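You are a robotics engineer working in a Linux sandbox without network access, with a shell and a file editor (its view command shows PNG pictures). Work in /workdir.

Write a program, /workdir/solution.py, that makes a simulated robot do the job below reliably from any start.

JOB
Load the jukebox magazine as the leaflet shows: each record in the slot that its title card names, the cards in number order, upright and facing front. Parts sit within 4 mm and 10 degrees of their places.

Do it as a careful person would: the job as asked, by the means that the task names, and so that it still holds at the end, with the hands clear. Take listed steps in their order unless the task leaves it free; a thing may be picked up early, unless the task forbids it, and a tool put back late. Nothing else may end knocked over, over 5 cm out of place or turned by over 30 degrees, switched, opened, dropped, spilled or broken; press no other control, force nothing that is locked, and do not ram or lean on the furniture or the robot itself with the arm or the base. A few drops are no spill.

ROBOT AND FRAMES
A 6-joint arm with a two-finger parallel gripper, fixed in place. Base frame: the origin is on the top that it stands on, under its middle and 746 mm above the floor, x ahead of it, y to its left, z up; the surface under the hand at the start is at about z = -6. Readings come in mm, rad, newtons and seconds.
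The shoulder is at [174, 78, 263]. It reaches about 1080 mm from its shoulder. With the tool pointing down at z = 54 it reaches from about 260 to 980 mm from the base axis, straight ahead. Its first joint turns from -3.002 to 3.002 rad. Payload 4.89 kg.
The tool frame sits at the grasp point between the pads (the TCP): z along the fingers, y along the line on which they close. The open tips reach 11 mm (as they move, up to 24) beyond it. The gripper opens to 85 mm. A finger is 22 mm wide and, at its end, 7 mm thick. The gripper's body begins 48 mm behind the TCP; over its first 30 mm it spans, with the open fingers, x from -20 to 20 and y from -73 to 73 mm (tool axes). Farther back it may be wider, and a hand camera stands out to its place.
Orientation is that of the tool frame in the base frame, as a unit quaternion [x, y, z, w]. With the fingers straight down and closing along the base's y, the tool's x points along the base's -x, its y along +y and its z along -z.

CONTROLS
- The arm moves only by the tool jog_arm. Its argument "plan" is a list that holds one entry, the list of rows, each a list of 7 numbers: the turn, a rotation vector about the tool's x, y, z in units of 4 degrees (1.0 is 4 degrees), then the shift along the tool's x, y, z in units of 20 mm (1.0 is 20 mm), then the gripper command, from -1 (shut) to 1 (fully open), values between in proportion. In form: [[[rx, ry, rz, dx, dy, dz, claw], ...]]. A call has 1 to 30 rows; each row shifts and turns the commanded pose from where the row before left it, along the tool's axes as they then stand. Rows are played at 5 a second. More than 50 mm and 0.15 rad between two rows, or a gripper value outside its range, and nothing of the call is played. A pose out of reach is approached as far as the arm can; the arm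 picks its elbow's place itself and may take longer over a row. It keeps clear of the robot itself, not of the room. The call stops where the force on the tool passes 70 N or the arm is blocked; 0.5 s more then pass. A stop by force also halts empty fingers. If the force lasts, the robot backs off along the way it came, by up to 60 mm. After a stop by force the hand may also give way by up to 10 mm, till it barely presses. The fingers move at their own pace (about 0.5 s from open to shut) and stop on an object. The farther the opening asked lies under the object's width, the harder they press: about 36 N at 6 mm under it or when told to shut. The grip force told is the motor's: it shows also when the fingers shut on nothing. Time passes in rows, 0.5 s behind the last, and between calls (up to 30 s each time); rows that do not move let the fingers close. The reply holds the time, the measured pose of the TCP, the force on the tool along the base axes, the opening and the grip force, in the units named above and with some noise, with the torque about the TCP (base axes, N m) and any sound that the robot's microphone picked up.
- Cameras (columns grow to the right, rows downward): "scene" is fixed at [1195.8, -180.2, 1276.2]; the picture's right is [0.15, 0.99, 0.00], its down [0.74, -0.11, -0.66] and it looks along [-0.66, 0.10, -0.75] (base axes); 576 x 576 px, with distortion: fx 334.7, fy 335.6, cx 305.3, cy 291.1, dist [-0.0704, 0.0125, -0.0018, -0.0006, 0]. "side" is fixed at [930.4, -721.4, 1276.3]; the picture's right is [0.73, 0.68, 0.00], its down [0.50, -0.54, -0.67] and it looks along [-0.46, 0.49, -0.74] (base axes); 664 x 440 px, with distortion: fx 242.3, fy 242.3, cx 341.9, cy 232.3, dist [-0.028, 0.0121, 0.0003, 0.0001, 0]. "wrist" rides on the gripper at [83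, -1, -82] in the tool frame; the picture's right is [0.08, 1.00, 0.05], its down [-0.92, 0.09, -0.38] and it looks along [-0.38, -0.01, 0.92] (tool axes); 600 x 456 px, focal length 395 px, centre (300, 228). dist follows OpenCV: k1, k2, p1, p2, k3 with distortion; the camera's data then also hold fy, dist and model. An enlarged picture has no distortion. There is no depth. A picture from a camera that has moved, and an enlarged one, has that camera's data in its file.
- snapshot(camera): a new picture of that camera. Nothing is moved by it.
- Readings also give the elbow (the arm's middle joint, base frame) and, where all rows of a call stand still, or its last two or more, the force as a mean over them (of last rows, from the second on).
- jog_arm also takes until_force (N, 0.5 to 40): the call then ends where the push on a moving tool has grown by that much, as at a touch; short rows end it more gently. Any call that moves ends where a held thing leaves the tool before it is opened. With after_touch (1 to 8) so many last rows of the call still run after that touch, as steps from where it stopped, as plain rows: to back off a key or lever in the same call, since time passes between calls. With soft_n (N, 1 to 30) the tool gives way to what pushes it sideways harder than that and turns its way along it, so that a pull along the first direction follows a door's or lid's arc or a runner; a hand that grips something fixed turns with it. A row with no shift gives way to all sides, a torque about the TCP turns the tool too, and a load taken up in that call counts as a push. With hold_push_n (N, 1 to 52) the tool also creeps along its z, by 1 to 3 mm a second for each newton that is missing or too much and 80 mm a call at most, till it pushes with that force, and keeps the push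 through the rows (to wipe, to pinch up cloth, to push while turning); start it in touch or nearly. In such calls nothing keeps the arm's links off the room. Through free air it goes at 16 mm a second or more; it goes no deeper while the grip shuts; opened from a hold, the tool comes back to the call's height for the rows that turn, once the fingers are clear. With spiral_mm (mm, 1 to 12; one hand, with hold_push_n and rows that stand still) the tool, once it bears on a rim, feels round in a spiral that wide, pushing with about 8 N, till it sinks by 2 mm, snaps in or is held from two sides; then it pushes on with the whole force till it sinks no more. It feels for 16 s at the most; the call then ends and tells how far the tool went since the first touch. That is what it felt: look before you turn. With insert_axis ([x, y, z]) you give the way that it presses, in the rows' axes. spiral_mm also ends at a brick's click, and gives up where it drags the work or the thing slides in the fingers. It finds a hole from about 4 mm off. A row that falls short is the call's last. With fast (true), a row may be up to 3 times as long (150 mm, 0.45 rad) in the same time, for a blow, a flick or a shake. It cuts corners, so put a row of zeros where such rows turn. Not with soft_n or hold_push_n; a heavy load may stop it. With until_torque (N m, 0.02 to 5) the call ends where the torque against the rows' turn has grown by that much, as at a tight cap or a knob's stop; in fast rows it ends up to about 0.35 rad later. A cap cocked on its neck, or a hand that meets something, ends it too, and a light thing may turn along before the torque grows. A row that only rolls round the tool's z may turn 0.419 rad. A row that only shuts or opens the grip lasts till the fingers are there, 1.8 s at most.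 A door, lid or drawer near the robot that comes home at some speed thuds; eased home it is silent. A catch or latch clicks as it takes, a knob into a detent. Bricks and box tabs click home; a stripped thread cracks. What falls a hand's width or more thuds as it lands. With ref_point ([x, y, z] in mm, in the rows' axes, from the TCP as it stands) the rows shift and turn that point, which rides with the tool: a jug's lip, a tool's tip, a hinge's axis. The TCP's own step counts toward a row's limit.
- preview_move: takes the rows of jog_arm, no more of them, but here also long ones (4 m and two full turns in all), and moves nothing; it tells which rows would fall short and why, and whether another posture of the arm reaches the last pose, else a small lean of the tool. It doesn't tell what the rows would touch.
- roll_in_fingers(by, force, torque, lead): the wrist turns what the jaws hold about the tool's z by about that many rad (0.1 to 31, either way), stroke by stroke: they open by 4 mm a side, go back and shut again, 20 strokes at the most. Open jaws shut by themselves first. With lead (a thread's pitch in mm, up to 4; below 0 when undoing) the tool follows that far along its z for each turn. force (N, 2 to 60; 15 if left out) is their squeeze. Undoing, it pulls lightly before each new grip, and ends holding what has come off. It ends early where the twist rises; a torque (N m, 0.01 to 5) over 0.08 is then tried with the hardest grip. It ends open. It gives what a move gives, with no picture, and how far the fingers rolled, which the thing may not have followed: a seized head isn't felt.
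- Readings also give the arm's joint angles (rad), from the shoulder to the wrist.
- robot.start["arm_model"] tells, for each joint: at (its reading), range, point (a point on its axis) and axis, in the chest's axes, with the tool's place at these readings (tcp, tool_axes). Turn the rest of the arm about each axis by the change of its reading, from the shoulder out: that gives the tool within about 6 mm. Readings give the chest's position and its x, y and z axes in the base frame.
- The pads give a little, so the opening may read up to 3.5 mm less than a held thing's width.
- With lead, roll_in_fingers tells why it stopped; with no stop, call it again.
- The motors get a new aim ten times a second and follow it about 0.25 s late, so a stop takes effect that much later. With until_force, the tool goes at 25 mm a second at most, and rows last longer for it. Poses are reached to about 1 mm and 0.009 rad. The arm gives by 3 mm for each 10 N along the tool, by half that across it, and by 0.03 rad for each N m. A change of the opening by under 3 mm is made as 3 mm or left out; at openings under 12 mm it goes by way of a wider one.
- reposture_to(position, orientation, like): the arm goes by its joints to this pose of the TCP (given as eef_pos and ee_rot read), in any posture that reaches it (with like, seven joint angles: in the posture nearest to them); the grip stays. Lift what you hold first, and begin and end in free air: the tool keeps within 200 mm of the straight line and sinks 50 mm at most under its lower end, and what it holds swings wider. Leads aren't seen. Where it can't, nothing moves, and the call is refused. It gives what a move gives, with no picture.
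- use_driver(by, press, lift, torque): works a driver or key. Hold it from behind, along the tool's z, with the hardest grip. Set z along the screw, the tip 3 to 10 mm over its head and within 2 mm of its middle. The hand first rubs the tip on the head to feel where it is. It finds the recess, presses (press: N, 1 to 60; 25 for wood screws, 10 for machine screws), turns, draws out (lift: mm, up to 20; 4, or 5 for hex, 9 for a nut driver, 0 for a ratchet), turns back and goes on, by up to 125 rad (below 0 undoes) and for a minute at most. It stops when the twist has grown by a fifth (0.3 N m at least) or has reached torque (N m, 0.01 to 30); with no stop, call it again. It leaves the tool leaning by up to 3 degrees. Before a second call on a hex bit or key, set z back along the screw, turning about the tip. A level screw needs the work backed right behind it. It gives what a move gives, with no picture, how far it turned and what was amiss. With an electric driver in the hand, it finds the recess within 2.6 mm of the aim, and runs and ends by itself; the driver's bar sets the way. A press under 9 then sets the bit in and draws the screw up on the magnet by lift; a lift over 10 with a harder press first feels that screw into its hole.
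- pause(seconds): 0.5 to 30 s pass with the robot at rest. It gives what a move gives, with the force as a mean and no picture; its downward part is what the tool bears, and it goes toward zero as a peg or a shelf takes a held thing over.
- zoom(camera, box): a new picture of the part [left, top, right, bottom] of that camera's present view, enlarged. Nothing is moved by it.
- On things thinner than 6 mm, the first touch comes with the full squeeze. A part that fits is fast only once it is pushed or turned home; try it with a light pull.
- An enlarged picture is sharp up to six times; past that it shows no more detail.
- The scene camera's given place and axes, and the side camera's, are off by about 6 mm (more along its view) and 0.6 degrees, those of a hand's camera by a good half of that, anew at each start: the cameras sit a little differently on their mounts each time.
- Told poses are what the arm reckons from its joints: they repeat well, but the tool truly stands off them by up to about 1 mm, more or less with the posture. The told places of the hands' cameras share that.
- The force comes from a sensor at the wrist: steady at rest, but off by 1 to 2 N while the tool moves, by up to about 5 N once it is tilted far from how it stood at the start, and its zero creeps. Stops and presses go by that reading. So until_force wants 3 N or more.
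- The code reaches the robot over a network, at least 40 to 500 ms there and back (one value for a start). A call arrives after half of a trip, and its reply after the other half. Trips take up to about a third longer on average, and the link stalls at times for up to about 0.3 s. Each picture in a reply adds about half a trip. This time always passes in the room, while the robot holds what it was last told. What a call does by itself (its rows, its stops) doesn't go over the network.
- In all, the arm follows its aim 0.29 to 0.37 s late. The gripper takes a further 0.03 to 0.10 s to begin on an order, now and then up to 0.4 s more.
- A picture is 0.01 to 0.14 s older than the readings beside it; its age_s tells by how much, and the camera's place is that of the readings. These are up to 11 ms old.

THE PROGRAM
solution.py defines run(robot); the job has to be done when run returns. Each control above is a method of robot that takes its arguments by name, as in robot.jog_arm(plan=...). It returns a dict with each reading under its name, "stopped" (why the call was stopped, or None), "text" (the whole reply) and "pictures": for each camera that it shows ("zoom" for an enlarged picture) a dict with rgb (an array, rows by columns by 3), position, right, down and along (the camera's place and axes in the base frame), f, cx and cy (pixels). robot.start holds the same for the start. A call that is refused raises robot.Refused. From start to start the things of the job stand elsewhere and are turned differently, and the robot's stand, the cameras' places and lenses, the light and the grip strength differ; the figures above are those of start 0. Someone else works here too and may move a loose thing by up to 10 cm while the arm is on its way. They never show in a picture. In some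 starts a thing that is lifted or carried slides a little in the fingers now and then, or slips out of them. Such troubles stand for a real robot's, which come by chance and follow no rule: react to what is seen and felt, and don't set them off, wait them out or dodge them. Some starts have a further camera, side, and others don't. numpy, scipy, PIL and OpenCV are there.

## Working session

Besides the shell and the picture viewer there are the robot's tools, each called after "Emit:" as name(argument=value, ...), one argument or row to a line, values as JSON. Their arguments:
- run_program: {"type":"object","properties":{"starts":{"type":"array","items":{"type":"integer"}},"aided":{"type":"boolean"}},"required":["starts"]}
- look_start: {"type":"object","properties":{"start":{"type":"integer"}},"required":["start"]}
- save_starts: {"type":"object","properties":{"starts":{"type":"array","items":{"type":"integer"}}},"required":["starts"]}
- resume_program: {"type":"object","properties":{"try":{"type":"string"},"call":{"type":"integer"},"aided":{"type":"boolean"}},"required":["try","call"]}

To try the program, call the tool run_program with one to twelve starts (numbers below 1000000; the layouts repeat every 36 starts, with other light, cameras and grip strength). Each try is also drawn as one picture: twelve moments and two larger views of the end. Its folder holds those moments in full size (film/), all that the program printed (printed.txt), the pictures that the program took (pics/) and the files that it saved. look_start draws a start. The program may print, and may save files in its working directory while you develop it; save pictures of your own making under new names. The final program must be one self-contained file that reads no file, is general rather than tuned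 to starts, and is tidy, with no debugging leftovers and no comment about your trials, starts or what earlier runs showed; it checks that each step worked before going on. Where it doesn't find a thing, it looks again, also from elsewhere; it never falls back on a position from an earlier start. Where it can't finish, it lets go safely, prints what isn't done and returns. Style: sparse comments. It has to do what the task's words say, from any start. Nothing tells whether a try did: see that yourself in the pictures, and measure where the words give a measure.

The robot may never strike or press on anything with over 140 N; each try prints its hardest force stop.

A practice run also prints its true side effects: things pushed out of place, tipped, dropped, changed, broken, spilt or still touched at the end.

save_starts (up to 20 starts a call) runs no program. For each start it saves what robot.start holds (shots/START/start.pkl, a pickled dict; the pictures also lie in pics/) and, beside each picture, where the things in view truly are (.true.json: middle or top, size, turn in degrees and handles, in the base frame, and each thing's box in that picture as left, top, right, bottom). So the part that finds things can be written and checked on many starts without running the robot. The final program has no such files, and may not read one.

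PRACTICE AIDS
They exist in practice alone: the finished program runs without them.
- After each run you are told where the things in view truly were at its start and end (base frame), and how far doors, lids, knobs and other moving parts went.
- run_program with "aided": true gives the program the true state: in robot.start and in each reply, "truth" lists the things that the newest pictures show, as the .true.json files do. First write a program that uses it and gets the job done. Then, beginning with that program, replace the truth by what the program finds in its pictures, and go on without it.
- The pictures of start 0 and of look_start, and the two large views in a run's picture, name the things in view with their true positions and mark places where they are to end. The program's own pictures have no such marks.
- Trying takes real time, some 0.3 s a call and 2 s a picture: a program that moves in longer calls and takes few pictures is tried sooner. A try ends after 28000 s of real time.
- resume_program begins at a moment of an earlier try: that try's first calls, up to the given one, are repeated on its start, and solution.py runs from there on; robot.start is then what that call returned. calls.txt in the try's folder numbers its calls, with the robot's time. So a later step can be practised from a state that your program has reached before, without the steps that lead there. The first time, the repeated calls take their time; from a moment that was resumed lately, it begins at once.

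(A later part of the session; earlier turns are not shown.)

```bash
cd /workdir && cat src/p_site.py
```

```text
COLOURS = {'red': 0.0, 'orange': 0.33, 'yellow': 0.78, 'green': 2.1, 'blue': -2.35, 'purple': -1.45}


def likeness(rgb, colour):
    """1 where a pixel has about this hue and is not greyish."""
    rgb = np.nan_to_num(rgb)
    vivid = np.ptp(rgb, axis=-1) / (rgb.max(-1) + 10)
    return np.clip(vivid / 0.15 - 1.3, 0, 1) * np.clip(3 - abs(wrap(hue(rgb) - hue(colour))) / 0.2, 0, 1)


def match_hues(parts, hues):
    return linear_sum_assignment([[wrap(hue(part.colour) - other) ** 2 for other in hues] for part in parts])[1]


class Part:
    def __init__(self, frame, colour):
        self.frame, self.home, self.colour = frame, frame, colour
        self.name = self.number = self.place = self.grip = None
        self.done, self.known, self.printed = False, True, True


class Eyes:
    def __init__(self, robot, arm):
        self.robot, self.arm, self.mount = robot, arm, np.zeros(6)
        view = View(robot.start['pictures']['wrist'], self.mount)
        self.camera = Frame(arm.pose.local(view.eye), arm.pose.axes.T @ view.axes)
        self.f, self.size = view.f, np.array(view.rgb.shape[1::-1])

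    def picture(self, target=None, span=None):
        """A picture from where the hand is, enlarged to span mm around the target."""
        self.arm.settle()
        middle = half = self.size / 2
        if span:
            d = self.camera.local(self.arm.pose.local(target))
            half = half * min(1, span * self.f / d[2] / self.size[1])
            middle = np.clip(middle + d[:2] / d[2] * self.f, half, self.size - half)
        reply = self.robot.zoom(camera='wrist', box=np.r_[middle - half, middle + half].tolist())
        return View(reply['pictures']['zoom'], self.mount)

    def look(self, eye, target, head, span=None):
        sight, d = self.camera.axes @ [0, -0.12, 1], (target - eye) @ about_z(head)
        axes = tool_axes(head, np.arctan2(-d[0], -d[2]) - np.arctan2(-sight[0], sight[2]))
        self.arm.fly(Frame(eye - axes @ self.camera.origin, axes))
        return self.picture(target, span)


class Site:
    """Finds the things on the table and keeps track of where they are."""

    def __init__(self, robot):
        self.arm = Arm(robot)
        self.eyes = Eyes(robot, self.arm)
        self.magazine = self.table = self.figures = self.holder = None
        self.records, self.cards = [], []

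    def look(self, frame, eye, target, head, span=None):
        """Looks from and at points (mm) of a frame, with the hand turned by head degrees from it."""
        level = Frame(frame.origin, frame.yaw)
        return self.eyes.look(level(eye), level(target), level.yaw + np.radians(head), span)

    def rise(self, height):
        if self.arm.pose.origin[2] < height:
            self.arm.move(self.arm.aim.at_height(height), step=30)

    def clear_view(self):
        """Takes the empty hand up and its fingers out of the picture."""
        self.rise(self.magazine(0, 0, 200)[2])
        self.arm.open(85)

    def find_magazine(self):
        side, doubtful = np.sign(heading(self.arm.pose.origin) + 0.3), []
        for radius, azimuth in [(640, 0.6), (640, 0), (640, -0.6), (520, -1.2), (520, -0.3), (520, 0.3), (520, 1.2)]:
            self.rise(420)
            spot = about_z(side * azimuth - 0.3) @ [radius, 0, 0]
            score, guess = guess_magazine(self.eyes.look(spot + 570 * UP, spot, heading(spot) + 0.15))
            if score <= 0.75:
                doubtful.append((score, guess))
            elif self.measure_magazine(guess):
                return
        for _, guess in sorted(doubtful, key=lambda entry: -entry[0])[:2]:
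            self.rise(420)
            if self.measure_magazine(guess_magazine(self.look(guess, (0, -60, 480), (0, 40, 0), -90))[1]):
                return
        raise Trouble('the magazine was not found')

    def measure_magazine(self, guess):
        sightings = []
        for eye, head, span in [((-60, -90, 340), -112, 240), ((0, -90, 330), 90, 240), ((90, -100, 290), 0, 280), ((30, -210, 240), -82, 230)]:
            view = self.look(guess, eye, (0, 0, 0), head, span)
            pixels = match_marks(view, guess, 60, 0.2, 10)
            if pixels is None and sightings:
                pixels = match_marks(view, guess, 10, 0.2, 7)
            if pixels is not None:
                sightings.append((view, pixels))
                guess = refit_magazine(view, pixels, guess)
            elif not sightings and head == 90:
                return False
        if len(sightings) < 3:
            return False
        if self.table is None:
            self.table = self.feel_table(Frame(guess(60, -130, 0), tool_axes(guess.yaw - 1.4)))
        self.magazine, self.eyes.mount, misfit = calibrate(sightings, guess, self.table)
        self.figures = strip_figures(sightings[-1][0], self.magazine)
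        return misfit < 0.5

    def feel_table(self, pose):
        self.arm.open(0)
        self.arm.move(pose.at_height(150), pose.at_height(TIP + 20), step=25)
        height = self.arm.touch(pose.at_height(TIP - 30)).origin[2] - TIP
        self.arm.move(pose.at_height(150))
        self.arm.open(85)
        return height

    def survey_cards(self):
        magazine, scale = self.magazine, self.magazine.scale
        area = magazine(grid(np.arange(150, 450, 2.0), np.arange(-200, 300, 1.5), CARD_HEIGHT))
        yaws, scores = magazine.yaw + np.radians(np.arange(-42, 43, 3)), []
        for eye, head, behind in [((280, -210, 270), -85, 0), ((330, -120, 330), -60, 0), ((300, 220, 360), 90, np.pi)]:
            view = self.look(magazine, eye, (280, 30, -30), head, 360)
            new = [frame for frame, score in find_cards(view, area, yaws + behind, scale, 6) if score > 0.7
                   and all(np.linalg.norm(frame.origin - card.frame.origin) > 25 for card in self.cards)]
            if new:
                middle = Frame(np.mean([frame.origin for frame in new], 0), new[0].yaw)
                views = [self.look(middle, (110, -170, 310), (0, 0, 0), -50, 230),
                         self.look(middle, (-40, -230, 290), (0, 0, 0), -95, 200)]
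                for frame in new:
                    frame, support = fit_outline(views, CARD_STANDING, frame, [3, 3, 1, 0.03, 0.01, 0.03], (2, 1.5, 1))
                    if support > 0.55:
                        self.cards.append(Part(frame, card_colour(views, frame)))
                        scores.append(number_scores(views, frame, self.figures))
            if len(self.cards) >= 6:
                break
        if len(self.cards) != 6:
            raise Trouble(f'{len(self.cards)} title cards were found instead of six')
        for card, score, slot in zip(self.cards, scores, linear_sum_assignment(scores, maximize=True)[1]):
            if score[slot] < 0.5:
                raise Trouble(f'the number on the {card.name} cannot be read')
            card.number = slot + 1
        self.cards.sort(key=lambda card: card.number)
        for card, pocket, i in zip(self.cards, POCKETS, match_hues(self.cards, COLOURS.values())):
            card.place, card.name = Frame(pocket, 0.0), list(COLOURS)[i] + ' card'
        along = sum(card.home.axes[:, 0] * np.sign(card.home.axes[:, 0] @ magazine.axes[:, 0]) for card in self.cards)
        self.holder = Frame(np.mean([card.home.origin for card in self.cards], 0), heading(along), scale).at_height(self.table)

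    def see_rack(self, shift):
        views = [self.look(self.magazine, (-50, shift - 110, 350), (-270, shift + 20, 60), -30, 430),
                 self.look(self.magazine, (-50, shift + 100, 350), (-270, shift + 20, 60), 20, 430)]
        return [Part(frame, record_colour(views, frame))
                for frame, support in find_records(views, self.magazine) if support > 0.5]

    def survey_records(self):
        for shift in (0, -70, 40):
            found = self.see_rack(shift)
            if len(found) == len(self.cards):
                break
        else:
            raise Trouble(f'{len(found)} records were found instead of six')
        self.records = [found[i] for i in match_hues(self.cards, [hue(record.colour) for record in found])]
        for record, card in zip(self.records, self.cards):
            record.name, record.number = card.name.replace('card', 'record'), card.number
            record.place = Frame(MARKS[card.number - 1] + [0, 85.8, RECORD_HEIGHT], -np.pi / 2)

    def seat(self, part):
        return Frame(self.magazine(part.place.origin), self.magazine.axes @ part.place.axes, self.magazine.scale)

    def follow_magazine(self, view):
        """Updates the magazine's place from a picture; tells whether the picture shows it."""
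        for reach, turn, needed in [(130, 0.6, 10), (5, 0.04, 3)]:
            pixels = match_marks(view, self.magazine, reach, turn, needed)
            if pixels is not None:
                self.magazine = refit_magazine(view, pixels, self.magazine)
                return True
        return False

    def refind_magazine(self, height=400):
        self.rise(self.magazine(0, 0, 310)[2])
        for x in (0, 70, -70):
            if self.follow_magazine(self.look(self.magazine, (x, -190, height), (x, 0, 0), -90, 340)):
                return
            score, guess = guess_magazine(self.look(self.magazine, (x, -60, 500), (x, 40, 0), -90))
            if score > 0.6:
                self.magazine = Frame(guess.origin, guess.yaw, self.magazine.scale).at_height(self.magazine.origin[2])
        raise Trouble('the magazine was not found again')

    def see_magazine(self, eye, target, head, span):
        view = self.look(self.magazine, eye, target, head, span)
        if self.follow_magazine(view):
            return view
        self.refind_magazine()
        return self.look(self.magazine, eye, target, head, span)

    def obstacles(self, but):
        rack = Frame(np.mean([record.home.origin for record in self.records], 0), self.holder.axes, self.holder.scale)
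        table, leaflet = (-900, 900, -900, 900, -900, 0), (-260, 260, 200, 450, -60, 250)
        return np.vstack([boxes(self.holder, table), boxes(self.magazine, leaflet), magazine_boxes(self.magazine),
                          holder_boxes(self.holder), rack_boxes(rack.at_height(self.table))]
                         + [record_boxes(record.frame) for record in self.records if record is not but]
                         + [card_box(card.frame) for card in self.cards if card is not but])

    def record_in(self, view, record, number):
        """The record's frame if the picture shows it down in this slot, else None."""
        seat = self.seat(record) + (number - record.number) * SLOT_PITCH * self.magazine.scale * self.magazine.axes[:, 0]
        frame, support = fit_outline([view], RECORD_TOP, seat, [5, 5, 0.05, 0.005, 1e-4, 0.005], (6, 4, 2.5, 1.5))
        seen = hue(record_colour([view], frame))
        nearest = min(self.records, key=lambda other: abs(wrap(hue(other.colour) - seen)))
        if support > 0.5 and nearest is record and (abs(seat.local(frame.origin)) < [4, 7, 4]).all():
            return frame
        return None

    def check_record(self, record):
        x = record.place.origin[0]
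        self.clear_view()
        frame = self.record_in(self.see_magazine((x / 2 + 130, -130, 320), (x / 2, 40, 50), -50, 300), record, record.number)
        record.frame, record.done = frame or record.frame, frame is not None

    def locate_record(self, record):
        self.clear_view()
        for shift in (0, -70, 40):
            for found in self.see_rack(shift):
                if min(self.records, key=lambda other: abs(wrap(hue(other.colour) - hue(found.colour)))) is record:
                    record.frame = found.frame
                    return
            view = self.see_magazine((130 + shift, -130, 340), (0, 40, 50), -50, 340)
            for number in range(1, 11):
                frame = self.record_in(view, record, number)
                if frame:
                    record.frame, record.done = frame, number == record.number
                    return
        raise Lost('it is in neither the rack nor the magazine')

    def card_seated(self, card):
        seat = self.seat(card)
        turn = Rot.from_matrix(seat.axes.T @ card.frame.axes).as_rotvec()
        return card.printed and np.linalg.norm(card.frame.origin - seat.origin) < 3.5 and np.linalg.norm(turn + [0.03, 0, 0]) < 0.13

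    def check_card(self, card):
        x = card.place.origin[0]
        self.clear_view()
        view = self.see_magazine((x / 2 + 110, -190, 240), (x / 2, -25, -10), -55, 200)
        slack = [3, 3, 0.3, 0.2, 0.02, 0.02]
        card.frame, support = fit_outline([view], CARD_STANDING, self.seat(card).turned(-0.07, 0, 0), slack, (2.5, 2, 1.5, 1))
        card.printed = print_support(view, whiteness(view), np.zeros(3), card.frame) > 0.3
        card.done = support > 0.7 and self.card_seated(card)

    def card_candidates(self, card, views, middle, reach):
        others = np.array([other.frame.origin for other in self.cards if other is not card])

        def allowed(points):
            x, y, _ = self.magazine.local(points).T
            behind = (y > 10) & (abs(x) < 130) | (y > 200) & (abs(x) < 180)
            apart = np.linalg.norm(points[:, None] - others, axis=2).min(1) > 8
            return apart & ~behind & (np.linalg.norm(points - middle, axis=1) < reach)

        found = search_card(views, card.colour, self.table, self.holder.scale, allowed)
        return [(score, frame) for score, frame in found if score > 0.5 and allowed(frame.origin[None])[0]]

    def inspect_card(self, card, spot):
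        """The best fit of the card near a spot, as confidence, frame and whether its print was seen."""
        views = [self.look(Frame(spot, self.holder.yaw), eye, (0, 0, 0), head, 190)
                 for eye, head in [((-120, -10, 340), -90), ((20, -210, 280), -85), ((140, 0, 330), -20)]]
        found = self.card_candidates(card, views, spot, 90)
        fits = [fit_card(views, frame) for score, frame in found[:6] if score > found[0][0] - 0.08]
        return max([(support + 0.2 * printed, frame, printed) for support, frame, printed in fits],
                   key=lambda fit: fit[0], default=(0, None, False))

    def locate_card(self, card):
        self.clear_view()
        tried, fits = [], [(0, None, False)]
        for area in [card.frame.origin, self.holder(30, -90, 0), self.magazine(-40, -130, 0), self.holder(170, 0, 0), self.magazine(-280, -160, 0)]:
            view = self.look(Frame(area, self.holder.yaw).at_height(self.table), (0, -150, 480), (0, 0, 0), -90)
            found = self.card_candidates(card, [view], area, 500)
            for _, frame in found:
                if max(fit[0] for fit in fits) < 0.85 and all(np.linalg.norm(frame.origin - spot) > 55 for spot in tried):
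                    tried.append(frame.origin)
                    fits.append(self.inspect_card(card, frame.at_height(self.table + 20).origin))
            confidence, frame, printed = max(fits, key=lambda fit: fit[0])
            if confidence >= 0.85:
                break
        if confidence < 0.55:
            raise Lost('it was not found again')
        card.frame, card.printed = frame, printed
        self.see_magazine((110, -190, 300), (0, -25, -10), -55, 260)
        card.done = self.card_seated(card)
```

```bash
cd /workdir && cat src/k_room.py src/e_fall.py && cat dev/wrap.py dev/expD.py dev/lg.sh dev/build.sh
```

```text
def boxes(frame, *extents):
    """Boxes given as (x0, x1, y0, y1, z0, z1) in a frame; each becomes its centre and three half edges."""
    extents = np.reshape(extents, (-1, 3, 2))
    halves = frame.scale * np.ptp(extents, axis=2)[..., None] / 2 * frame.axes.T
    return np.concatenate([frame(extents.mean(2)).reshape(-1, 1, 3), halves], 1)


def clearance(some, others):
    """The smallest gap between two sets of boxes, negative where they overlap."""
    a, b = np.broadcast_arrays(some[:, None], others)
    edges = np.concatenate([a[..., 1:, :], b[..., 1:, :]], 2)
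    across = np.cross(a[..., 1:, None, :], b[..., None, 1:, :]).reshape(a.shape[:2] + (9, 3))
    axes = unit(np.concatenate([edges, across], 2) + 1e-9).swapaxes(2, 3)
    return (abs((a - b)[..., :1, :] @ axes)[:, :, 0] - abs(edges @ axes).sum(2)).max(2).min()


def tip_reach(opening):
    """How far the fingertips reach beyond the TCP."""
    return np.sqrt(57 ** 2 - (opening / 2 - 5) ** 2) - 33


def hand_boxes(pose, opening):
    y, z = opening / 2, tip_reach(opening)
    finger = np.array([(-11, 11, y, y + 6.5, z - 7, z), (-11, 11, y, y + 13.5, z - 38, z - 7),
                       (-13.5, 13.5, y, y + 32, z - 52, z - 38), (-13.5, 13.5, y, 52 + y / 2, -48, z - 52),
                       (-13.5, 13.5, 0, 64 + y / 5, -78, -48)])
    body = [(-20, 20, -38, 38, -190, -48), (-58, 40, -32, 32, -190, -82), (40, 106, -16, 16, -118, -76), (-60, 60, -60, 60, -300, -190)]
    return boxes(pose, *finger, *finger * [1, 1, -1, -1, 1, 1], *body)


def record_boxes(frame):
    turns = Rot.from_rotvec(grid(0, np.arange(4) * np.pi / 4, 0)).as_matrix()
    return np.vstack([boxes(Frame(frame.origin, frame.axes @ turn, frame.scale), (-87, 87, -1, 1, -36, 36)) for turn in turns])


def card_box(frame, shrink=0.0):
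    return boxes(frame, np.outer(np.maximum(CARD / 2 - shrink, 0.1), [-1, 1]))


def magazine_boxes(frame):
    return boxes(frame, (-136, 136, -77, 158, -60, -54), (-134, 134, -72, -66, -54, -44), (-134, 134, -66, -60, -54, -39),
                 (-134, 134, -32, -26, -54, -20), (-134, 134, -26, -20, -54, -15), (-128, 128, -13, 3, -54, -12),
                 (-128, 128, -7, 4, -12, 2), (-131, 131, 15, 156, -54, 4))


# The holder's frame lies on the table amid its slots, which are listed from the front.
HOLDER_SLOTS = [(x, y) for y in (-55, 0, 55) for x in (52, -52)]


def holder_boxes(frame):
    walls = [(x - 45, x + 45, y + front, y + front + 6.5, 6, top) for x, y in HOLDER_SLOTS for front, top in ((-6.5, 15), (0, 20))]
    return boxes(frame, (-108, 108, -79, 79, 0, 6), *walls)


def rack_boxes(frame):
    return boxes(frame, (-100, 100, -124, 124, 0, 6), *[(y / 4 - 66, y / 4 + 66, y - 7, y + 7, 6, 45) for y in range(-100, 101, 40)])


def vividness(view, colour):
    """Saturation of the pixels that have about this hue, as a share of the colour's own."""
    def saturation(rgb):
        return np.ptp(rgb, axis=-1) / (rgb.max(-1) + 15)

    rgb = cv2.GaussianBlur(view.rgb, (0, 0), 0.8)
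    near = np.clip(3 - abs(wrap(hue(rgb) - hue(colour))) * saturation(colour) / 0.085, 0, 1)
    return (near * np.clip(saturation(rgb) / saturation(colour) - 0.35, 0, 0.75)).astype(np.float32)


def search_card(views, colour, table, scale, allowed):
    """Scored frames, best first, of a card of this colour lying any way up at an allowed place."""
    images, rng = [vividness(view, colour) for view in views], np.random.default_rng(0)
    tints = [np.dstack([image, tint(cv2.GaussianBlur(view.rgb, (0, 0), 1))]) for view, image in zip(views, images)]
    whites = [whiteness(view) for view in views]
    rim = np.vstack([grid(np.linspace(-34, 34, 5), 0, [19, -19]).reshape(-1, 3), grid([40, -40], 0, [16, 13, -12, -16]).reshape(-1, 3)])
    outward, label = np.trunc(rim / [40, 1, 19]), grid([-15, 0, 15], 0, [10, -10]).reshape(-1, 3)

    def score(centres, turns, gap):
        def placed(points, step):
            return centres[:, None] + scale * np.stack([points - step, points + step])[:, None] @ turns.swapaxes(1, 2)

        rims, labels, total = placed(rim, gap * outward), placed(label, label * [0, 0, 0.3]), 0
        for view, image, white in zip(views, tints, whites):
            inside, outside = view.sample(rims, image)
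            step, vivid = inside - outside, np.minimum(inside[..., 0] / 0.35, 1)
            edge = np.clip(np.linalg.norm(step[..., 1:], axis=-1) / 0.2 - 0.3, 0, 1)
            total += np.nan_to_num(vivid * (0.2 + 0.4 * edge) + 0.4 * np.clip(step[..., 0] / 0.2, -0.5, 1)).mean(1)
            lighter = np.nan_to_num(np.clip(np.subtract(*view.sample(labels, white)) / 0.4, 0, 1))
            total += 0.4 * np.sqrt(lighter[:, ::2].mean(1) * lighter[:, 1::2].mean(1)) * np.nan_to_num(vivid).mean(1)
        return total / len(views) - 0.02 * np.maximum(table - rims[0, ..., 2].min(1), 0)

    centres = []
    for view, image in zip(views, images):
        weights = image.astype(float).ravel() ** 3 + 1e-9
        rows, columns = np.unravel_index(rng.choice(image.size, 12000, p=weights / weights.sum()), image.shape)
        centres.append(view.on_plane(np.column_stack([columns, rows]), np.outer(table + 70 * rng.random(12000) ** 2, UP)))
    centres = np.vstack(centres)
    centres = centres[allowed(centres)]
    if len(centres) < 10:
        return []
    turns = Rot.from_euler('ZYX', rng.normal([0, 0, np.pi / 2], [9, 0.25, 0.7], centres.shape)).as_matrix()
    scores = score(centres, turns, 4.5)
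    for count, brood, gap, stride in [(400, 10, 4.5, 8), (120, 25, 4, 5), (40, 60, 2.5, 2.5), (16, 100, 1.6, 1.5)]:
        keep = np.argsort(-scores)[:count]
        centres, turns = centres[keep], turns[keep]
        for _ in range(9):
            steps = rng.normal(0, stride, (len(keep), brood, 6)) * np.linspace(0, 1, brood)[:, None]
            steps = steps.reshape(-1, 6)
            centres = np.repeat(centres, brood, 0) + steps[:, :3]
            turns = np.repeat(turns, brood, 0) @ Rot.from_rotvec(steps[:, 3:] / [18, 35, 35]).as_matrix()
            scores = score(centres, turns, gap)
            best = scores.reshape(-1, brood).argmax(1) + brood * np.arange(len(keep))
            centres, turns, scores = centres[best], turns[best], scores[best]
    return [(scores[i], Frame(centres[i], turns[i], scale)) for i in np.argsort(-scores)]


def flipped(frame):
    """The four frames that give a card the same outline."""
    return [Frame(frame.origin, frame.axes * signs, frame.scale) for signs in ([1, 1, 1], [-1, 1, -1], [1, -1, -1], [-1, -1, 1])]


def fit_card(views, frame):
    """Refines a card's frame; gives its edge support, the frame, and whether its print was seen."""
    flips, whites = flipped(frame), [whiteness(view) for view in views]
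    facing = np.array([[-unit(flip.local(view.eye))[1] for view in views] for flip in flips])
    prints = np.array([[print_support(view, white, np.zeros(3), flip) for view, white in zip(views, whites)] for flip in flips])
    prints = (prints * (facing > 0.2)).max(1)
    printed = prints.max() > 0.5
    outline = CARD_EDGES if printed else CARD_EDGES.part(CARD_EDGES.thickness > 0)
    frame = flips[prints.argmax() if printed else facing.sum(1).argmin()]
    frame, support = fit_outline(views, outline, frame, [5, 5, 5, 0.3, 0.2, 0.2], (2, 1.5, 1, 1))
    return support, frame, printed


# ---- development wrapper: logging only ----
import builtins, json, sys, traceback
np.set_printoptions(suppress=True, precision=1, linewidth=220)
class G: T = {}; meta = []; clock = 0; job = None
def log(*a):
    with open('log.txt', 'a') as f: builtins.print('%6.1f' % G.clock, *a, file=f)
def print(*a):
    log('PRINT', *a)
def callers():
    out, f = [], sys._getframe(2)
    while f:
        n = f.f_code.co_name
        if f.f_globals is globals() and n not in ('inner', 'run', 'call', 'picture', 'look', '<listcomp>'): out.append(n)
        f = f.f_back
    return '/'.join(out[::-1])
def tname(p): return p.name.replace('card', 'title card')
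def tmag():
    m = G.T.get('record magazine')
    if not m: return G.job.magazine
    s = (m['size'][0] + m['size'][1]) / (271 + 234.2); yaw = np.radians(m['yaw'])
    if G.job.magazine is not None and abs(wrap(G.job.magazine.yaw - yaw)) < 0.015: yaw = G.job.magazine.yaw
    return Frame(np.array(m['centre']) + about_z(yaw) @ [0, -40.2 * s, 28.3 * s], yaw, s)
class Spy:
    def __init__(self, robot):
        self._r = robot; self.start = {k: v for k, v in robot.start.items() if k != 'truth'}; self.Refused = robot.Refused
        self._note(robot.start)
    def _note(self, r):
        G.clock = r.get('clock', G.clock)
        for t in r.get('truth', []):
            o = G.T.get(t['name'])
            if o and ('magazine' in t['name']) and np.linalg.norm(np.subtract(o['centre'], t['centre'])) > 1.8: log('MOVED', t['name'], o['centre'], t['centre'])
            G.T[t['name']] = t
    def __getattr__(self, name):
        def call(**k):
            r = getattr(self._r, name)(**k); self._note(r)
            if name in ('zoom', 'snapshot'):
                j = G.job; M = j.magazine
                G.meta.append(dict(tag=callers(), part=getattr(G, 'part', ''), pos=j.arm.pose.origin.tolist(), axes=j.arm.pose.axes.tolist(), truth=dict(G.T), mount=j.eyes.mount.tolist(), table=j.table,
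                                   mag=M and [*M.origin, M.yaw, M.scale], holder=j.holder and [*j.holder.origin, j.holder.yaw, j.holder.scale], grip=getattr(getattr(G, 'p', None), 'grip', None), parts={str(p.name): [p.colour.tolist(), p.frame.origin.tolist(), p.frame.axes.tolist(), p.home.origin.tolist(), p.home.axes.tolist()] for p in j.records + j.cards}))
            if r.get('stopped') and 'until_force' not in k: log('STOP', callers(), r['stopped'])
            for l in r['text'].split('\n'):
                if name == 'jog_arm' and not l.startswith(('clock', 'eef', 'ee_', 'contact_force:', 'ft_', 'grip_', 'joint', 'elbow', 'chest', 'mean f', 'stop')) and 'as much as was asked' not in l: log('NOTE', l)
            return {k: v for k, v in r.items() if k != 'truth'}
        return call
def hook(owner, name, after, before=None):
    d = owner if isinstance(owner, dict) else None
    if (name not in d) if d else not hasattr(owner, name): return
    f = d[name] if d else getattr(owner, name)
    def inner(*a, **k):
        if before: before(*a, **k)
        r = f(*a, **k)
        try: after(r, *a, **k)
        except Exception as e: log('hook failed', name, repr(e))
        return r
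    if d: d[name] = inner
    else: setattr(owner, name, inner)
def true_of(p):
    t = G.T.get(tname(p))
    return t and (np.array(t['centre']), t['tilt'], t['yaw'])
def state(p):
    t, M = true_of(p), tmag()
    return t and f'true {M.local(t[0]) - p.place.origin} tilt {t[1]} yaw {np.degrees(wrap(np.radians(t[2]) - M.yaw)):.0f}'
def where(p):
    t, M = true_of(p), tmag()
    return t and f'at {M.local(t[0])} home{p.home.local(t[0])} tilt {t[1]} yaw {np.degrees(wrap(np.radians(t[2]) - M.yaw)):.0f}'
def setpart(j, p, *a, **k): G.part = p.name; G.p = p
def inhand():
    t = true_of(G.p)
    return t and f'inhand {G.job.arm.pose.local(t[0])} tilt {t[1]}'
g = globals()
hook(g, 'guess_magazine', lambda r, v: log('guess %.2f' % r[0], r[1].origin))
hook(g, 'calibrate', lambda r, *a: log('calib', tmag().local(r[0].origin) if 'record magazine' in G.T else '', 's %.3f' % r[0].scale, r[1][:3], np.degrees(r[1][3:]), 'rms %.2f' % r[2], 'table %.1f' % a[2], G.T.get('record magazine', {}).get('foot_top_z')))
hook(g, 'refit_magazine', lambda r, v, p, o: log('  refit', callers().split('/')[0], np.isfinite(p[:, 0]).sum(), o.local(r.origin)[:2], '%.2f' % np.degrees(r.yaw - o.yaw)))
def _fit(r, *a, **k): G.support = r[1]
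hook(g, 'fit_outline', _fit)
def _survey(parts):
    for p in parts:
        t = true_of(p); log('found', p.name, p.number, t and p.frame.local(t[0]), p.colour)
hook(Site, 'survey_cards', lambda r, j: _survey(j.cards))
hook(Site, 'survey_records', lambda r, j: _survey(j.records))
hook(g, 'load', lambda *a: None, lambda j, p: (setpart(j, p), log('LOAD', p.name)))
def _check(r, j, p, *a):
    s = j.seat(p); log('CHECK', p.name, p.done, 'sup %.2f' % G.support, (p.frame.origin - s.origin) @ j.magazine.axes, Rot.from_matrix(s.axes.T @ p.frame.axes).as_rotvec(degrees=True), state(p))
for _n in ('check_record', 'check_card'): hook(Site, _n, _check)
def _located(r, j, p):
    t = true_of(p); log('LOCATED', p.name, 'printed' * int(p.printed), 'done' * int(p.done), 'H', j.holder.local(p.frame.origin), 'up', (p.frame.axes[2] * 10), 'err', t and p.frame.origin - t[0], where(p))
for _n in ('locate_record', 'locate_card'): hook(Site, _n, _located)
hook(Site, 'inspect_card', lambda r, j, c, spot: log('  inspect', j.holder.local(spot)[:2], '%.2f' % r[0]))
def _held(r, j, v, c, f):
    t = true_of(c); log('  held', r[:2], 'true', t and f.local(t[0]), t and t[1]); G.meta[-1]['held'] = [f.origin.tolist(), f.axes.tolist()]
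hook(CardLoader, 'end_offset', _held)
hook(CardLoader, 'choose', lambda r, j, c, gs: log('  chose', r and ([i for i, x in enumerate(gs) if x is r][0], len(gs)), r and np.degrees(j.arm.coordinates(r.pose)[3:] - [j.bench.yaw, 0, 0]), r and '%.0f' % r.opening, r and r.grip and np.array(r.grip)))
for _n in ('lay', 'stand', 'drag', 'regrip'): hook(CardLoader, _n, lambda *a: None, lambda *a, n=_n: log(' ', n.upper()))
hook(CardLoader, 'set_down', lambda r, j, c, f: (j.eyes.picture(), log('  over', true_of(c) and (c.frame.local(true_of(c)[0]), G.T[tname(c)]['foot_top_z']))))
hook(Site, 'follow_magazine', lambda r, *a: r or log('  NOT FOLLOWED', callers()))
def _lower(j, seat, *a): G.seat = seat
hook(Arm, 'lower', lambda r, a, seat, *k: log('  lowered', r, (a.pose.origin - seat.origin) @ G.job.magazine.axes, inhand()), _lower)
hook(Arm, 'rest', lambda r, a: callers().endswith('lower') and log('  press', (a.pose.origin - G.seat.origin) @ G.job.magazine.axes, (r - G.free) @ G.job.magazine.axes))
hook(Arm, 'settle', lambda r, a: setattr(G, 'free', r))
hook(Arm, 'take', lambda r, a, w: log('  took', a.width, '%.1f' % w, a.force, inhand()))
hook(Site, '__init__', lambda r, j, robot: None, lambda j, robot: setattr(G, 'job', j))
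_run = run
def run(robot):
    try: _run(Spy(robot))
    except Exception: log('CRASH', traceback.format_exc())
    for p in G.job.records + G.job.cards:
        if p.place is not None: log('FINAL', p.name, p.done, state(p))
    json.dump(G.meta, open('meta.json', 'w'))

def _run(robot):
    j = Site(robot); a = j.arm
    j.find_magazine(); j.survey_cards(); j.survey_records()
    M = j.magazine; s = M.scale; H = j.holder; L = CardLoader(j)
    for r in j.records: r.frame = j.seat(r)
    rng = np.random.default_rng(int(M.origin[0] * 10))
    for k, card in enumerate(j.cards[:NCARDS]):
        setpart(j, card)
        try:
            L.fetch(card); g = a.aim; a.move(g + 24 * UP, step=8); u = rng.random()
            if u < 0.45: p = g + H.axes @ [rng.uniform(-15, 15), rng.uniform(-70, -4), 55]
            elif u < 0.8: p = Frame(M(rng.uniform(-80, 80), rng.uniform(-90, -26), 50), tool_axes(M.yaw, -0.16))
            else: p = Frame(M(rng.uniform(0, 200), -125, 50), tool_axes(M.yaw, 0, 0.27))
            a.move(g.at_height(p.origin[2]), p, step=30)
            a.open(12); log('DROPPED', card.name)
        except Trouble as e: log('TROUBLE', e)
        card.known = False; card.frame = Frame(a.pose.origin, card.frame.axes, s).at_height(20)
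        load(L, card)
NCARDS = 3
#!/bin/bash
grep -vE "refit|found|guess|calib|chose None|inspect" /workdir/runs/$1/log.txt | sed -E 's/ +/ /g; s/home\[[^]]*\]//; s/\[ /[/g; s/\. /  /g; s/ +/ /g' | cut -c1-${2:-150}
#!/bin/bash
# build.sh [extra files appended]
cd /workdir; cat src/[a-y]_*.py "$@" > solution.py; python3 -c "import solution" && wc -l solution.py
```

```bash
cd /workdir && cat src/b_mag.py src/c_rec.py src/d_card.py
```

```text
# The magazine's frame lies amid the ten red marks of its number strip: x from slot 1 to 10, y to the back.
SLOT_PITCH = 24.0
MARKS = grid((np.arange(10) - 4.5) * SLOT_PITCH, 0, 0)
MARK_HEIGHT = 60.0
POCKETS = [(x, y, z) for y, z in ((-26.0, -7.6), (-66.0, -31.5)) for x in (-88, 0, 88)]


def guess_magazine(view):
    """Score and frame of the best place where a dark block lies behind a light strip and grey rails."""
    cell, found = 4.0, []
    light = cv2.GaussianBlur(np.log(view.rgb.max(2) + 20), (0, 0), 1)
    middle = view.on_plane(np.array(view.rgb.shape[1::-1]) / 2, (MARK_HEIGHT - 5) * UP)
    steps = np.arange(-480, 480, cell)
    cells = grid(steps, steps, 0)
    for yaw in np.radians(np.arange(0, 360, 2)):
        points = Frame(middle, yaw)(cells)
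        plan = view.sample(points, light)
        inside = np.isfinite(plan).astype(np.float32)
        plan = np.nan_to_num(plan)

        def means(xs, y, width, depth):
            size = (round(depth / cell) | 1, round(width / cell) | 1)
            share = cv2.blur(inside, size)
            mean = cv2.blur(plan, size) / np.where(share > 0.3, share, np.nan)
            return np.array([np.roll(mean, (-round(x / cell), -round(y / cell)), (0, 1)) for x in xs])

        xs = np.linspace(-104, 104, 5)
        near, far, rails = means(xs, 44, 48, 56), means(xs, 112, 48, 56), means(xs, -36, 48, 32)
        strip, gap = means(xs, -4, 48, 4), means(xs, 12, 48, 8)
        beside, behind = means((-152, 152), 80, 24, 100), means(xs, 192, 48, 24)
        score = sum(np.nan_to_num(np.clip(step / full, -1, 1)).mean(0) for step, full in (
            (strip - gap, 1.2), (strip - rails, 0.4), (rails - near, 0.4), (behind - far, 0.8),
            (beside - near[::4], 1.2), (0.3 - abs(near - far), 0.3)))
        best = np.unravel_index(score.argmax(), score.shape)
        found.append((score[best] / 6, Frame(points[best], yaw)))
    return max(found, key=lambda entry: entry[0])


def red_spots(view, distance):
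    """Middles of the small red spots that touch something light."""
    mm = view.f / distance
    red = np.log((view.rgb[..., 0] + 25) / (view.rgb[..., 1] + 25))
    red = cv2.GaussianBlur(red, (0, 0), 0.5 * mm)
    disc = cv2.getStructuringElement(cv2.MORPH_ELLIPSE, (int(8 * mm) | 1,) * 2)
    red -= cv2.morphologyEx(red, cv2.MORPH_OPEN, disc)
    spots, reach = [], int(4 * mm) + 1
    for v, u in np.argwhere((red == cv2.dilate(red, disc)) & (red > 0.13)):
        patch = red[max(v - reach, 0):v + reach + 1, max(u - reach, 0):u + reach + 1] - 0.5 * red[v, u]
        if patch.shape == (2 * reach + 1,) * 2:
            parts = ndimage.label(patch > 0)[0]
            spot = parts == parts[reach, reach]
            if spot.sum() == spot[1:-1, 1:-1].sum():
                spots.append(np.add(ndimage.center_of_mass(patch * spot)[::-1], (u - reach, v - reach)))
    return np.reshape(spots, (-1, 2))


def match_marks(view, guess, reach, turn, needed):
    """Pixels of the ten marks (NaN where unseen) for a magazine near the guess, or None."""
    spots = red_spots(view, view.f * view.pixel_size(guess.origin))
    places = guess.local(view.on_plane(spots, guess.origin))[:, :2] @ [1, 1j]
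    near = (abs(places.real) < 130 + reach) & (abs(places.imag) < 130 * turn + reach)
    spots, places = spots[near], places[near]
    best, best_score = None, 0
    for place in places:
        for step in np.concatenate([(places - place) / n for n in range(1, 10)]):
            if abs(abs(step) / SLOT_PITCH - 1) > 0.14 or abs(np.angle(step)) > turn:
                continue
            for first in range(11 - needed):
                row = place + step * (np.arange(10) - first)
                gaps = abs(row[:, None] - places)
                hit = gaps.min(1) < 1.6
                shift = abs((row - MARKS[:, 0])[hit].mean())
                score = hit.sum() - 0.1 * gaps.min(1)[hit].mean() - 0.005 * shift
                if hit.sum() >= needed and shift < reach and score > best_score:
                    best, best_score = np.where(hit[:, None], spots[gaps.argmin(1)], np.nan), score
    return best


def calibrate(sightings, guess, table):
    """The magazine's frame, the camera's mount and the misfit (mm), from the marks seen in several views."""

    def magazine(x):
        return Frame([x[0], x[1], table + MARK_HEIGHT * x[3]], x[2], x[3])

    def misfit(x):
        marks, errors = magazine(x)(MARKS), [x[4:7] / 20, x[7:] / 0.04]
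        for view, pixels in sightings:
            view.remount(x[4:])
            errors.append(np.nan_to_num(view.project(marks) - pixels).ravel() * view.pixel_size(guess.origin))
        return np.concatenate(errors)

    x = least_squares(misfit, np.r_[guess.origin[:2], guess.yaw, guess.scale, np.zeros(6)], x_scale='jac').x
    x = least_squares(misfit, x, loss='soft_l1', f_scale=0.3, x_scale='jac').x
    return magazine(x), x[4:], np.sqrt(np.mean(misfit(x) ** 2))


def refit_magazine(view, pixels, old):
    seen = np.isfinite(pixels[:, 0])
    places, xs = old.local(view.on_plane(pixels[seen], old.origin)), MARKS[seen, 0]
    turn = heading((xs - xs.mean()) @ places)
    if abs(turn) * np.ptp(xs) < 1:
        turn *= (np.ptp(xs) / 300) ** 2
    new = Frame(old(places.mean(0)), old.yaw + turn, old.scale)
    return Frame(new(-xs.mean(), 0, 0), new.axes, old.scale)


class Outline:
    """Edge of a flat part in its own frame (x along it, y through it, z up), with outward normals."""

    def __init__(self, points, normals, thickness):
        self.points, self.normals = points, normals
        self.thickness = np.broadcast_to(thickness, len(points))
        self.tangents = np.cross(normals, [0, 1, 0])

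    def part(self, keep):
        return Outline(self.points[keep], self.normals[keep], self.thickness[keep])

    def silhouette(self, frame, view):
        sight = frame.local(view.eye) - self.points
        side = -np.sign(sight[:, 1] * (sight * self.normals).sum(1))
        return self.points + np.outer(side * self.thickness, [0, 0.5, 0])


RECORD_RADIUS = 87.0
RECORD_HEIGHT = 41.0


def record_outline(angles):
    normals = np.column_stack([np.sin(angles), 0 * angles, np.cos(angles)])
    return Outline(RECORD_RADIUS * normals, normals, 2.0)


RECORD_TOP = record_outline(np.linspace(-1.5, 1.5, 61))


def tint(rgb):
    """Colour in which shading counts for little."""
    logs = np.log(rgb + 15)
    return logs - 0.7 * logs.mean(-1, keepdims=True)


def hue(rgb):
    r, g, b = np.moveaxis(rgb, -1, 0)
    return np.arctan2(np.sqrt(3) * (g - b), 2 * r - g - b)


def edge_field(view, blur):
    """Colour edges as vectors of their doubled angle, about 1 long where they are clear."""
    gy, gx = np.gradient(cv2.GaussianBlur(tint(view.rgb), (0, 0), 1), axis=(0, 1))
    field = np.dstack([(gx * gx - gy * gy).sum(2), (2 * gx * gy).sum(2)])
    return cv2.GaussianBlur(field / ((gx * gx + gy * gy).sum(2, keepdims=True) + 0.003), (0, 0), blur)


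def edge_support(view, field, points, tangents):
    pixels = view.project(points)
    du, dv = np.moveaxis(unit(view.project(points + tangents) - pixels), -1, 0)
    a, b = np.moveaxis(np.nan_to_num(view.at(pixels, field)), -1, 0)
    return a * (dv * dv - du * du) - b * 2 * du * dv


def fit_outline(views, outline, frame, slack, reaches=(4, 2.5, 1.5, 1.5)):
    """Pulls a part's frame onto the colour edges; slack bounds its shift (mm) and turn (rad) per axis.

    Gives the frame and the share of the outline that lies on edges.
    """
    images = [tint(cv2.GaussianBlur(view.rgb, (0, 0), 0.7)) for view in views]

    def moved(x):
        return Frame(frame.origin + frame.axes @ x[:3], frame.axes @ Rot.from_rotvec(x[3:]).as_matrix(), frame.scale)

    def edges(view, image, now, reach):
        points, mm = outline.silhouette(now, view), 1 / view.pixel_size(now.origin)
        pixels = view.project(now(points))
        across = unit(view.project(now(points + outline.tangents)) - pixels)[:, ::-1] * [1, -1]
        steps = np.arange(-reach * mm - 2, reach * mm + 2, 0.25)
        line = pixels[:, None] + steps[:, None] * across[:, None]
        strength, slope = (np.linalg.norm(np.nan_to_num(p[:, 6:] - p[:, :-6]), axis=2) for p in (view.at(line, image), view.at(line)))
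        steps = steps[3:-3]
        near = steps[(strength * np.exp(-0.5 * (steps / steps[0]) ** 2)).argmax(1)]
        weights = slope ** 2 * (abs(steps - near[:, None]) < 2) + 1e-9
        found = pixels + across * ((weights @ steps) / weights.sum(1))[:, None]
        clear = strength.max(1) > 0.05
        return view, points[clear], found[clear], across[clear] / mm

    def gaps(x):
        return np.concatenate([((v.project(moved(x)(p).reshape(-1, 3)) - q) * n).sum(1) for v, p, q, n in seen])

    x = np.zeros(6)
    for reach in reaches:
        seen = [edges(view, image, moved(x), reach) for view, image in zip(views, images)]
        for _ in range(3):
            weights = 1 / np.hypot(1, gaps(x) / (0.25 * reach))
            x = least_squares(lambda x: np.r_[gaps(x) * weights, x / slack], x, x_scale=slack).x
    return moved(x), (abs(gaps(x)) < 0.8).sum() / len(outline.points) / len(views)


def find_records(views, magazine):
    """Frames of the records that stand side by side, faces to the front, left of the magazine."""
    fields = [edge_field(view, 1.5 / view.pixel_size(magazine(-270, 20, 100))) for view in views]
    arc = record_outline(np.linspace(-1.3, 1.3, 11))
    centres = magazine(grid(np.arange(-380, -170, 3.0), np.arange(-220, 260, 2.5), RECORD_HEIGHT))
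    best = 0, []
    for yaw in magazine.yaw + np.radians(np.arange(-39, 40, 3)):
        turned = Frame(np.zeros(3), yaw, magazine.scale)
        points = centres[:, :, None] + turned(arc.points)
        score = sum(edge_support(v, f, points, turned(arc.tangents)).mean(2) for v, f in zip(views, fields))
        total, frames = 0, []
        for _ in range(6):
            centre = centres[np.unravel_index(score.argmax(), score.shape)]
            total += score.max()
            frames.append(Frame(centre, yaw, magazine.scale))
            score[abs(frames[-1].local(centres)[..., 1]) < 30] = 0
        best = max(best, (total, frames), key=lambda entry: entry[0])
    return [fit_outline(views, RECORD_TOP, frame, [5, 5, 2, 0.01, 1e-4, 0.05]) for frame in best[1]]


def record_colour(views, frame):
    view = max(views, key=lambda view: abs(unit(frame.local(view.eye))[1]))
    return np.nanmedian(view.sample(frame(0.96 * RECORD_TOP.points[15:-15])), axis=0)


CARD = np.array([80.0, 3.0, 38.0])
CARD_HEIGHT = -33.3
FACE = -CARD[1] / 2


def card_outline():
    """The card's rim, then the edges of the number box and title label printed on its face."""
    xs, zs = np.linspace(-1, 1, 21), np.linspace(-1, 1, 9)
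    lines = [(grid(37 * xs, 0, 19 * side), [0, 0, side], CARD[1]) for side in (1, -1)]
    lines += [(grid(40 * side, 0, 16 * zs), [side, 0, 0], CARD[1]) for side in (1, -1)]
    lines += [(grid(35 * xs, FACE, z), [0, 0, 1], 0) for z in (11.1, -9.1)]
    lines += [(grid(x, FACE, 1 + 8 * zs), [1, 0, 0], 0) for x in (-37.3, -19.3, 37.3)]
    points, normals, thickness = zip(*lines)
    counts = [len(line) for line in points]
    return Outline(np.vstack(points), np.repeat(normals, counts, 0), np.repeat(thickness, counts))


CARD_EDGES = card_outline()
CARD_STANDING = CARD_EDGES.part((CARD_EDGES.points[:, 2] > -3) | (CARD_EDGES.thickness == 0))
CARD_BAND = grid(np.linspace(-35, 35, 8), FACE, 15.5)
CARD_LABEL = grid(np.linspace(-15, 34, 5), FACE, [-6, 8]).reshape(-1, 3)
CARD_BOX = grid([-35.5, -21.5], FACE, [-5, 7]).reshape(-1, 3)


def whiteness(view):
    return np.log(cv2.GaussianBlur(view.rgb.min(2), (0, 0), 1) + 15)


def print_support(view, white, centres, turned):
    """How well a light label stands out from the number box and the coloured band at these places."""
    label, band, box = (np.sort(view.sample(centres[..., None, :] + turned(points), white), -1)
                        for points in (CARD_LABEL, CARD_BAND, CARD_BOX))
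    contrast = np.minimum(label[..., 2] - band[..., -2], label[..., 2] - box[..., -2])
    return np.nan_to_num(np.clip(contrast / 0.5, -1, 1))


def find_cards(view, centres, yaws, scale, count):
    """Scored frames of upright cards that face the camera from among these places."""
    field, white = edge_field(view, 1.2), whiteness(view)
    centres, outline, found = centres.reshape(-1, 3), CARD_STANDING.part(slice(None, None, 2)), []
    for yaw in yaws:
        turned = Frame(np.zeros(3), yaw, scale)
        score = print_support(view, white, centres, turned)
        likely = np.argsort(-score)[:600]
        points = centres[likely, None] + turned(outline.points)
        score = score[likely] / 2 + edge_support(view, field, points, turned(outline.tangents)).mean(1)
        found += [(s, centre, yaw) for s, centre in zip(score, centres[likely])]
    cards = []
    for score, centre, yaw in sorted(found, key=lambda entry: -entry[0]):
        if score < 0.3 or len(cards) == count:
            break
        if all((abs(card.local(centre)[:2]) > [70, 25]).any() for card, _ in cards):
            cards.append((Frame(centre, yaw, scale), score))
    return cards


def card_colour(views, card):
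    return np.nanmedian([view.sample(card(CARD_BAND)) for view in views], axis=(0, 1))


def strip_figures(view, magazine):
    """The strip's ten numbers, each at a few sizes, as patterns for reading the cards."""
    slope = np.array([[1, 0, 0], [0, 0, 0], unit([0, 12, 18.9])])
    patch = grid(np.arange(-7.5, 7.5, 0.4), 0, np.arange(-8.4, 8.4, 0.4))
    sizes = [(1.06, 1.12, 1.18)] * 9 + [(0.81, 0.86, 0.91)]
    return [[np.nan_to_num(-view.sample(magazine(mark + (patch / size - [0, 0, 10.3]) @ slope))[..., 0]) for size in some]
            for mark, some in zip(MARKS, sizes)]


def number_scores(views, card, figures):
    box = card(grid(np.arange(-38.5, -18, 0.4), FACE, np.arange(-11, 13, 0.4)))
    patches = [np.nan_to_num(view.sample(box)[..., 1]) for view in views]
    return np.array([max(cv2.matchTemplate(patch, figure, cv2.TM_CCOEFF_NORMED).max() for figure in sizes for patch in patches)
                     for sizes in figures])
```

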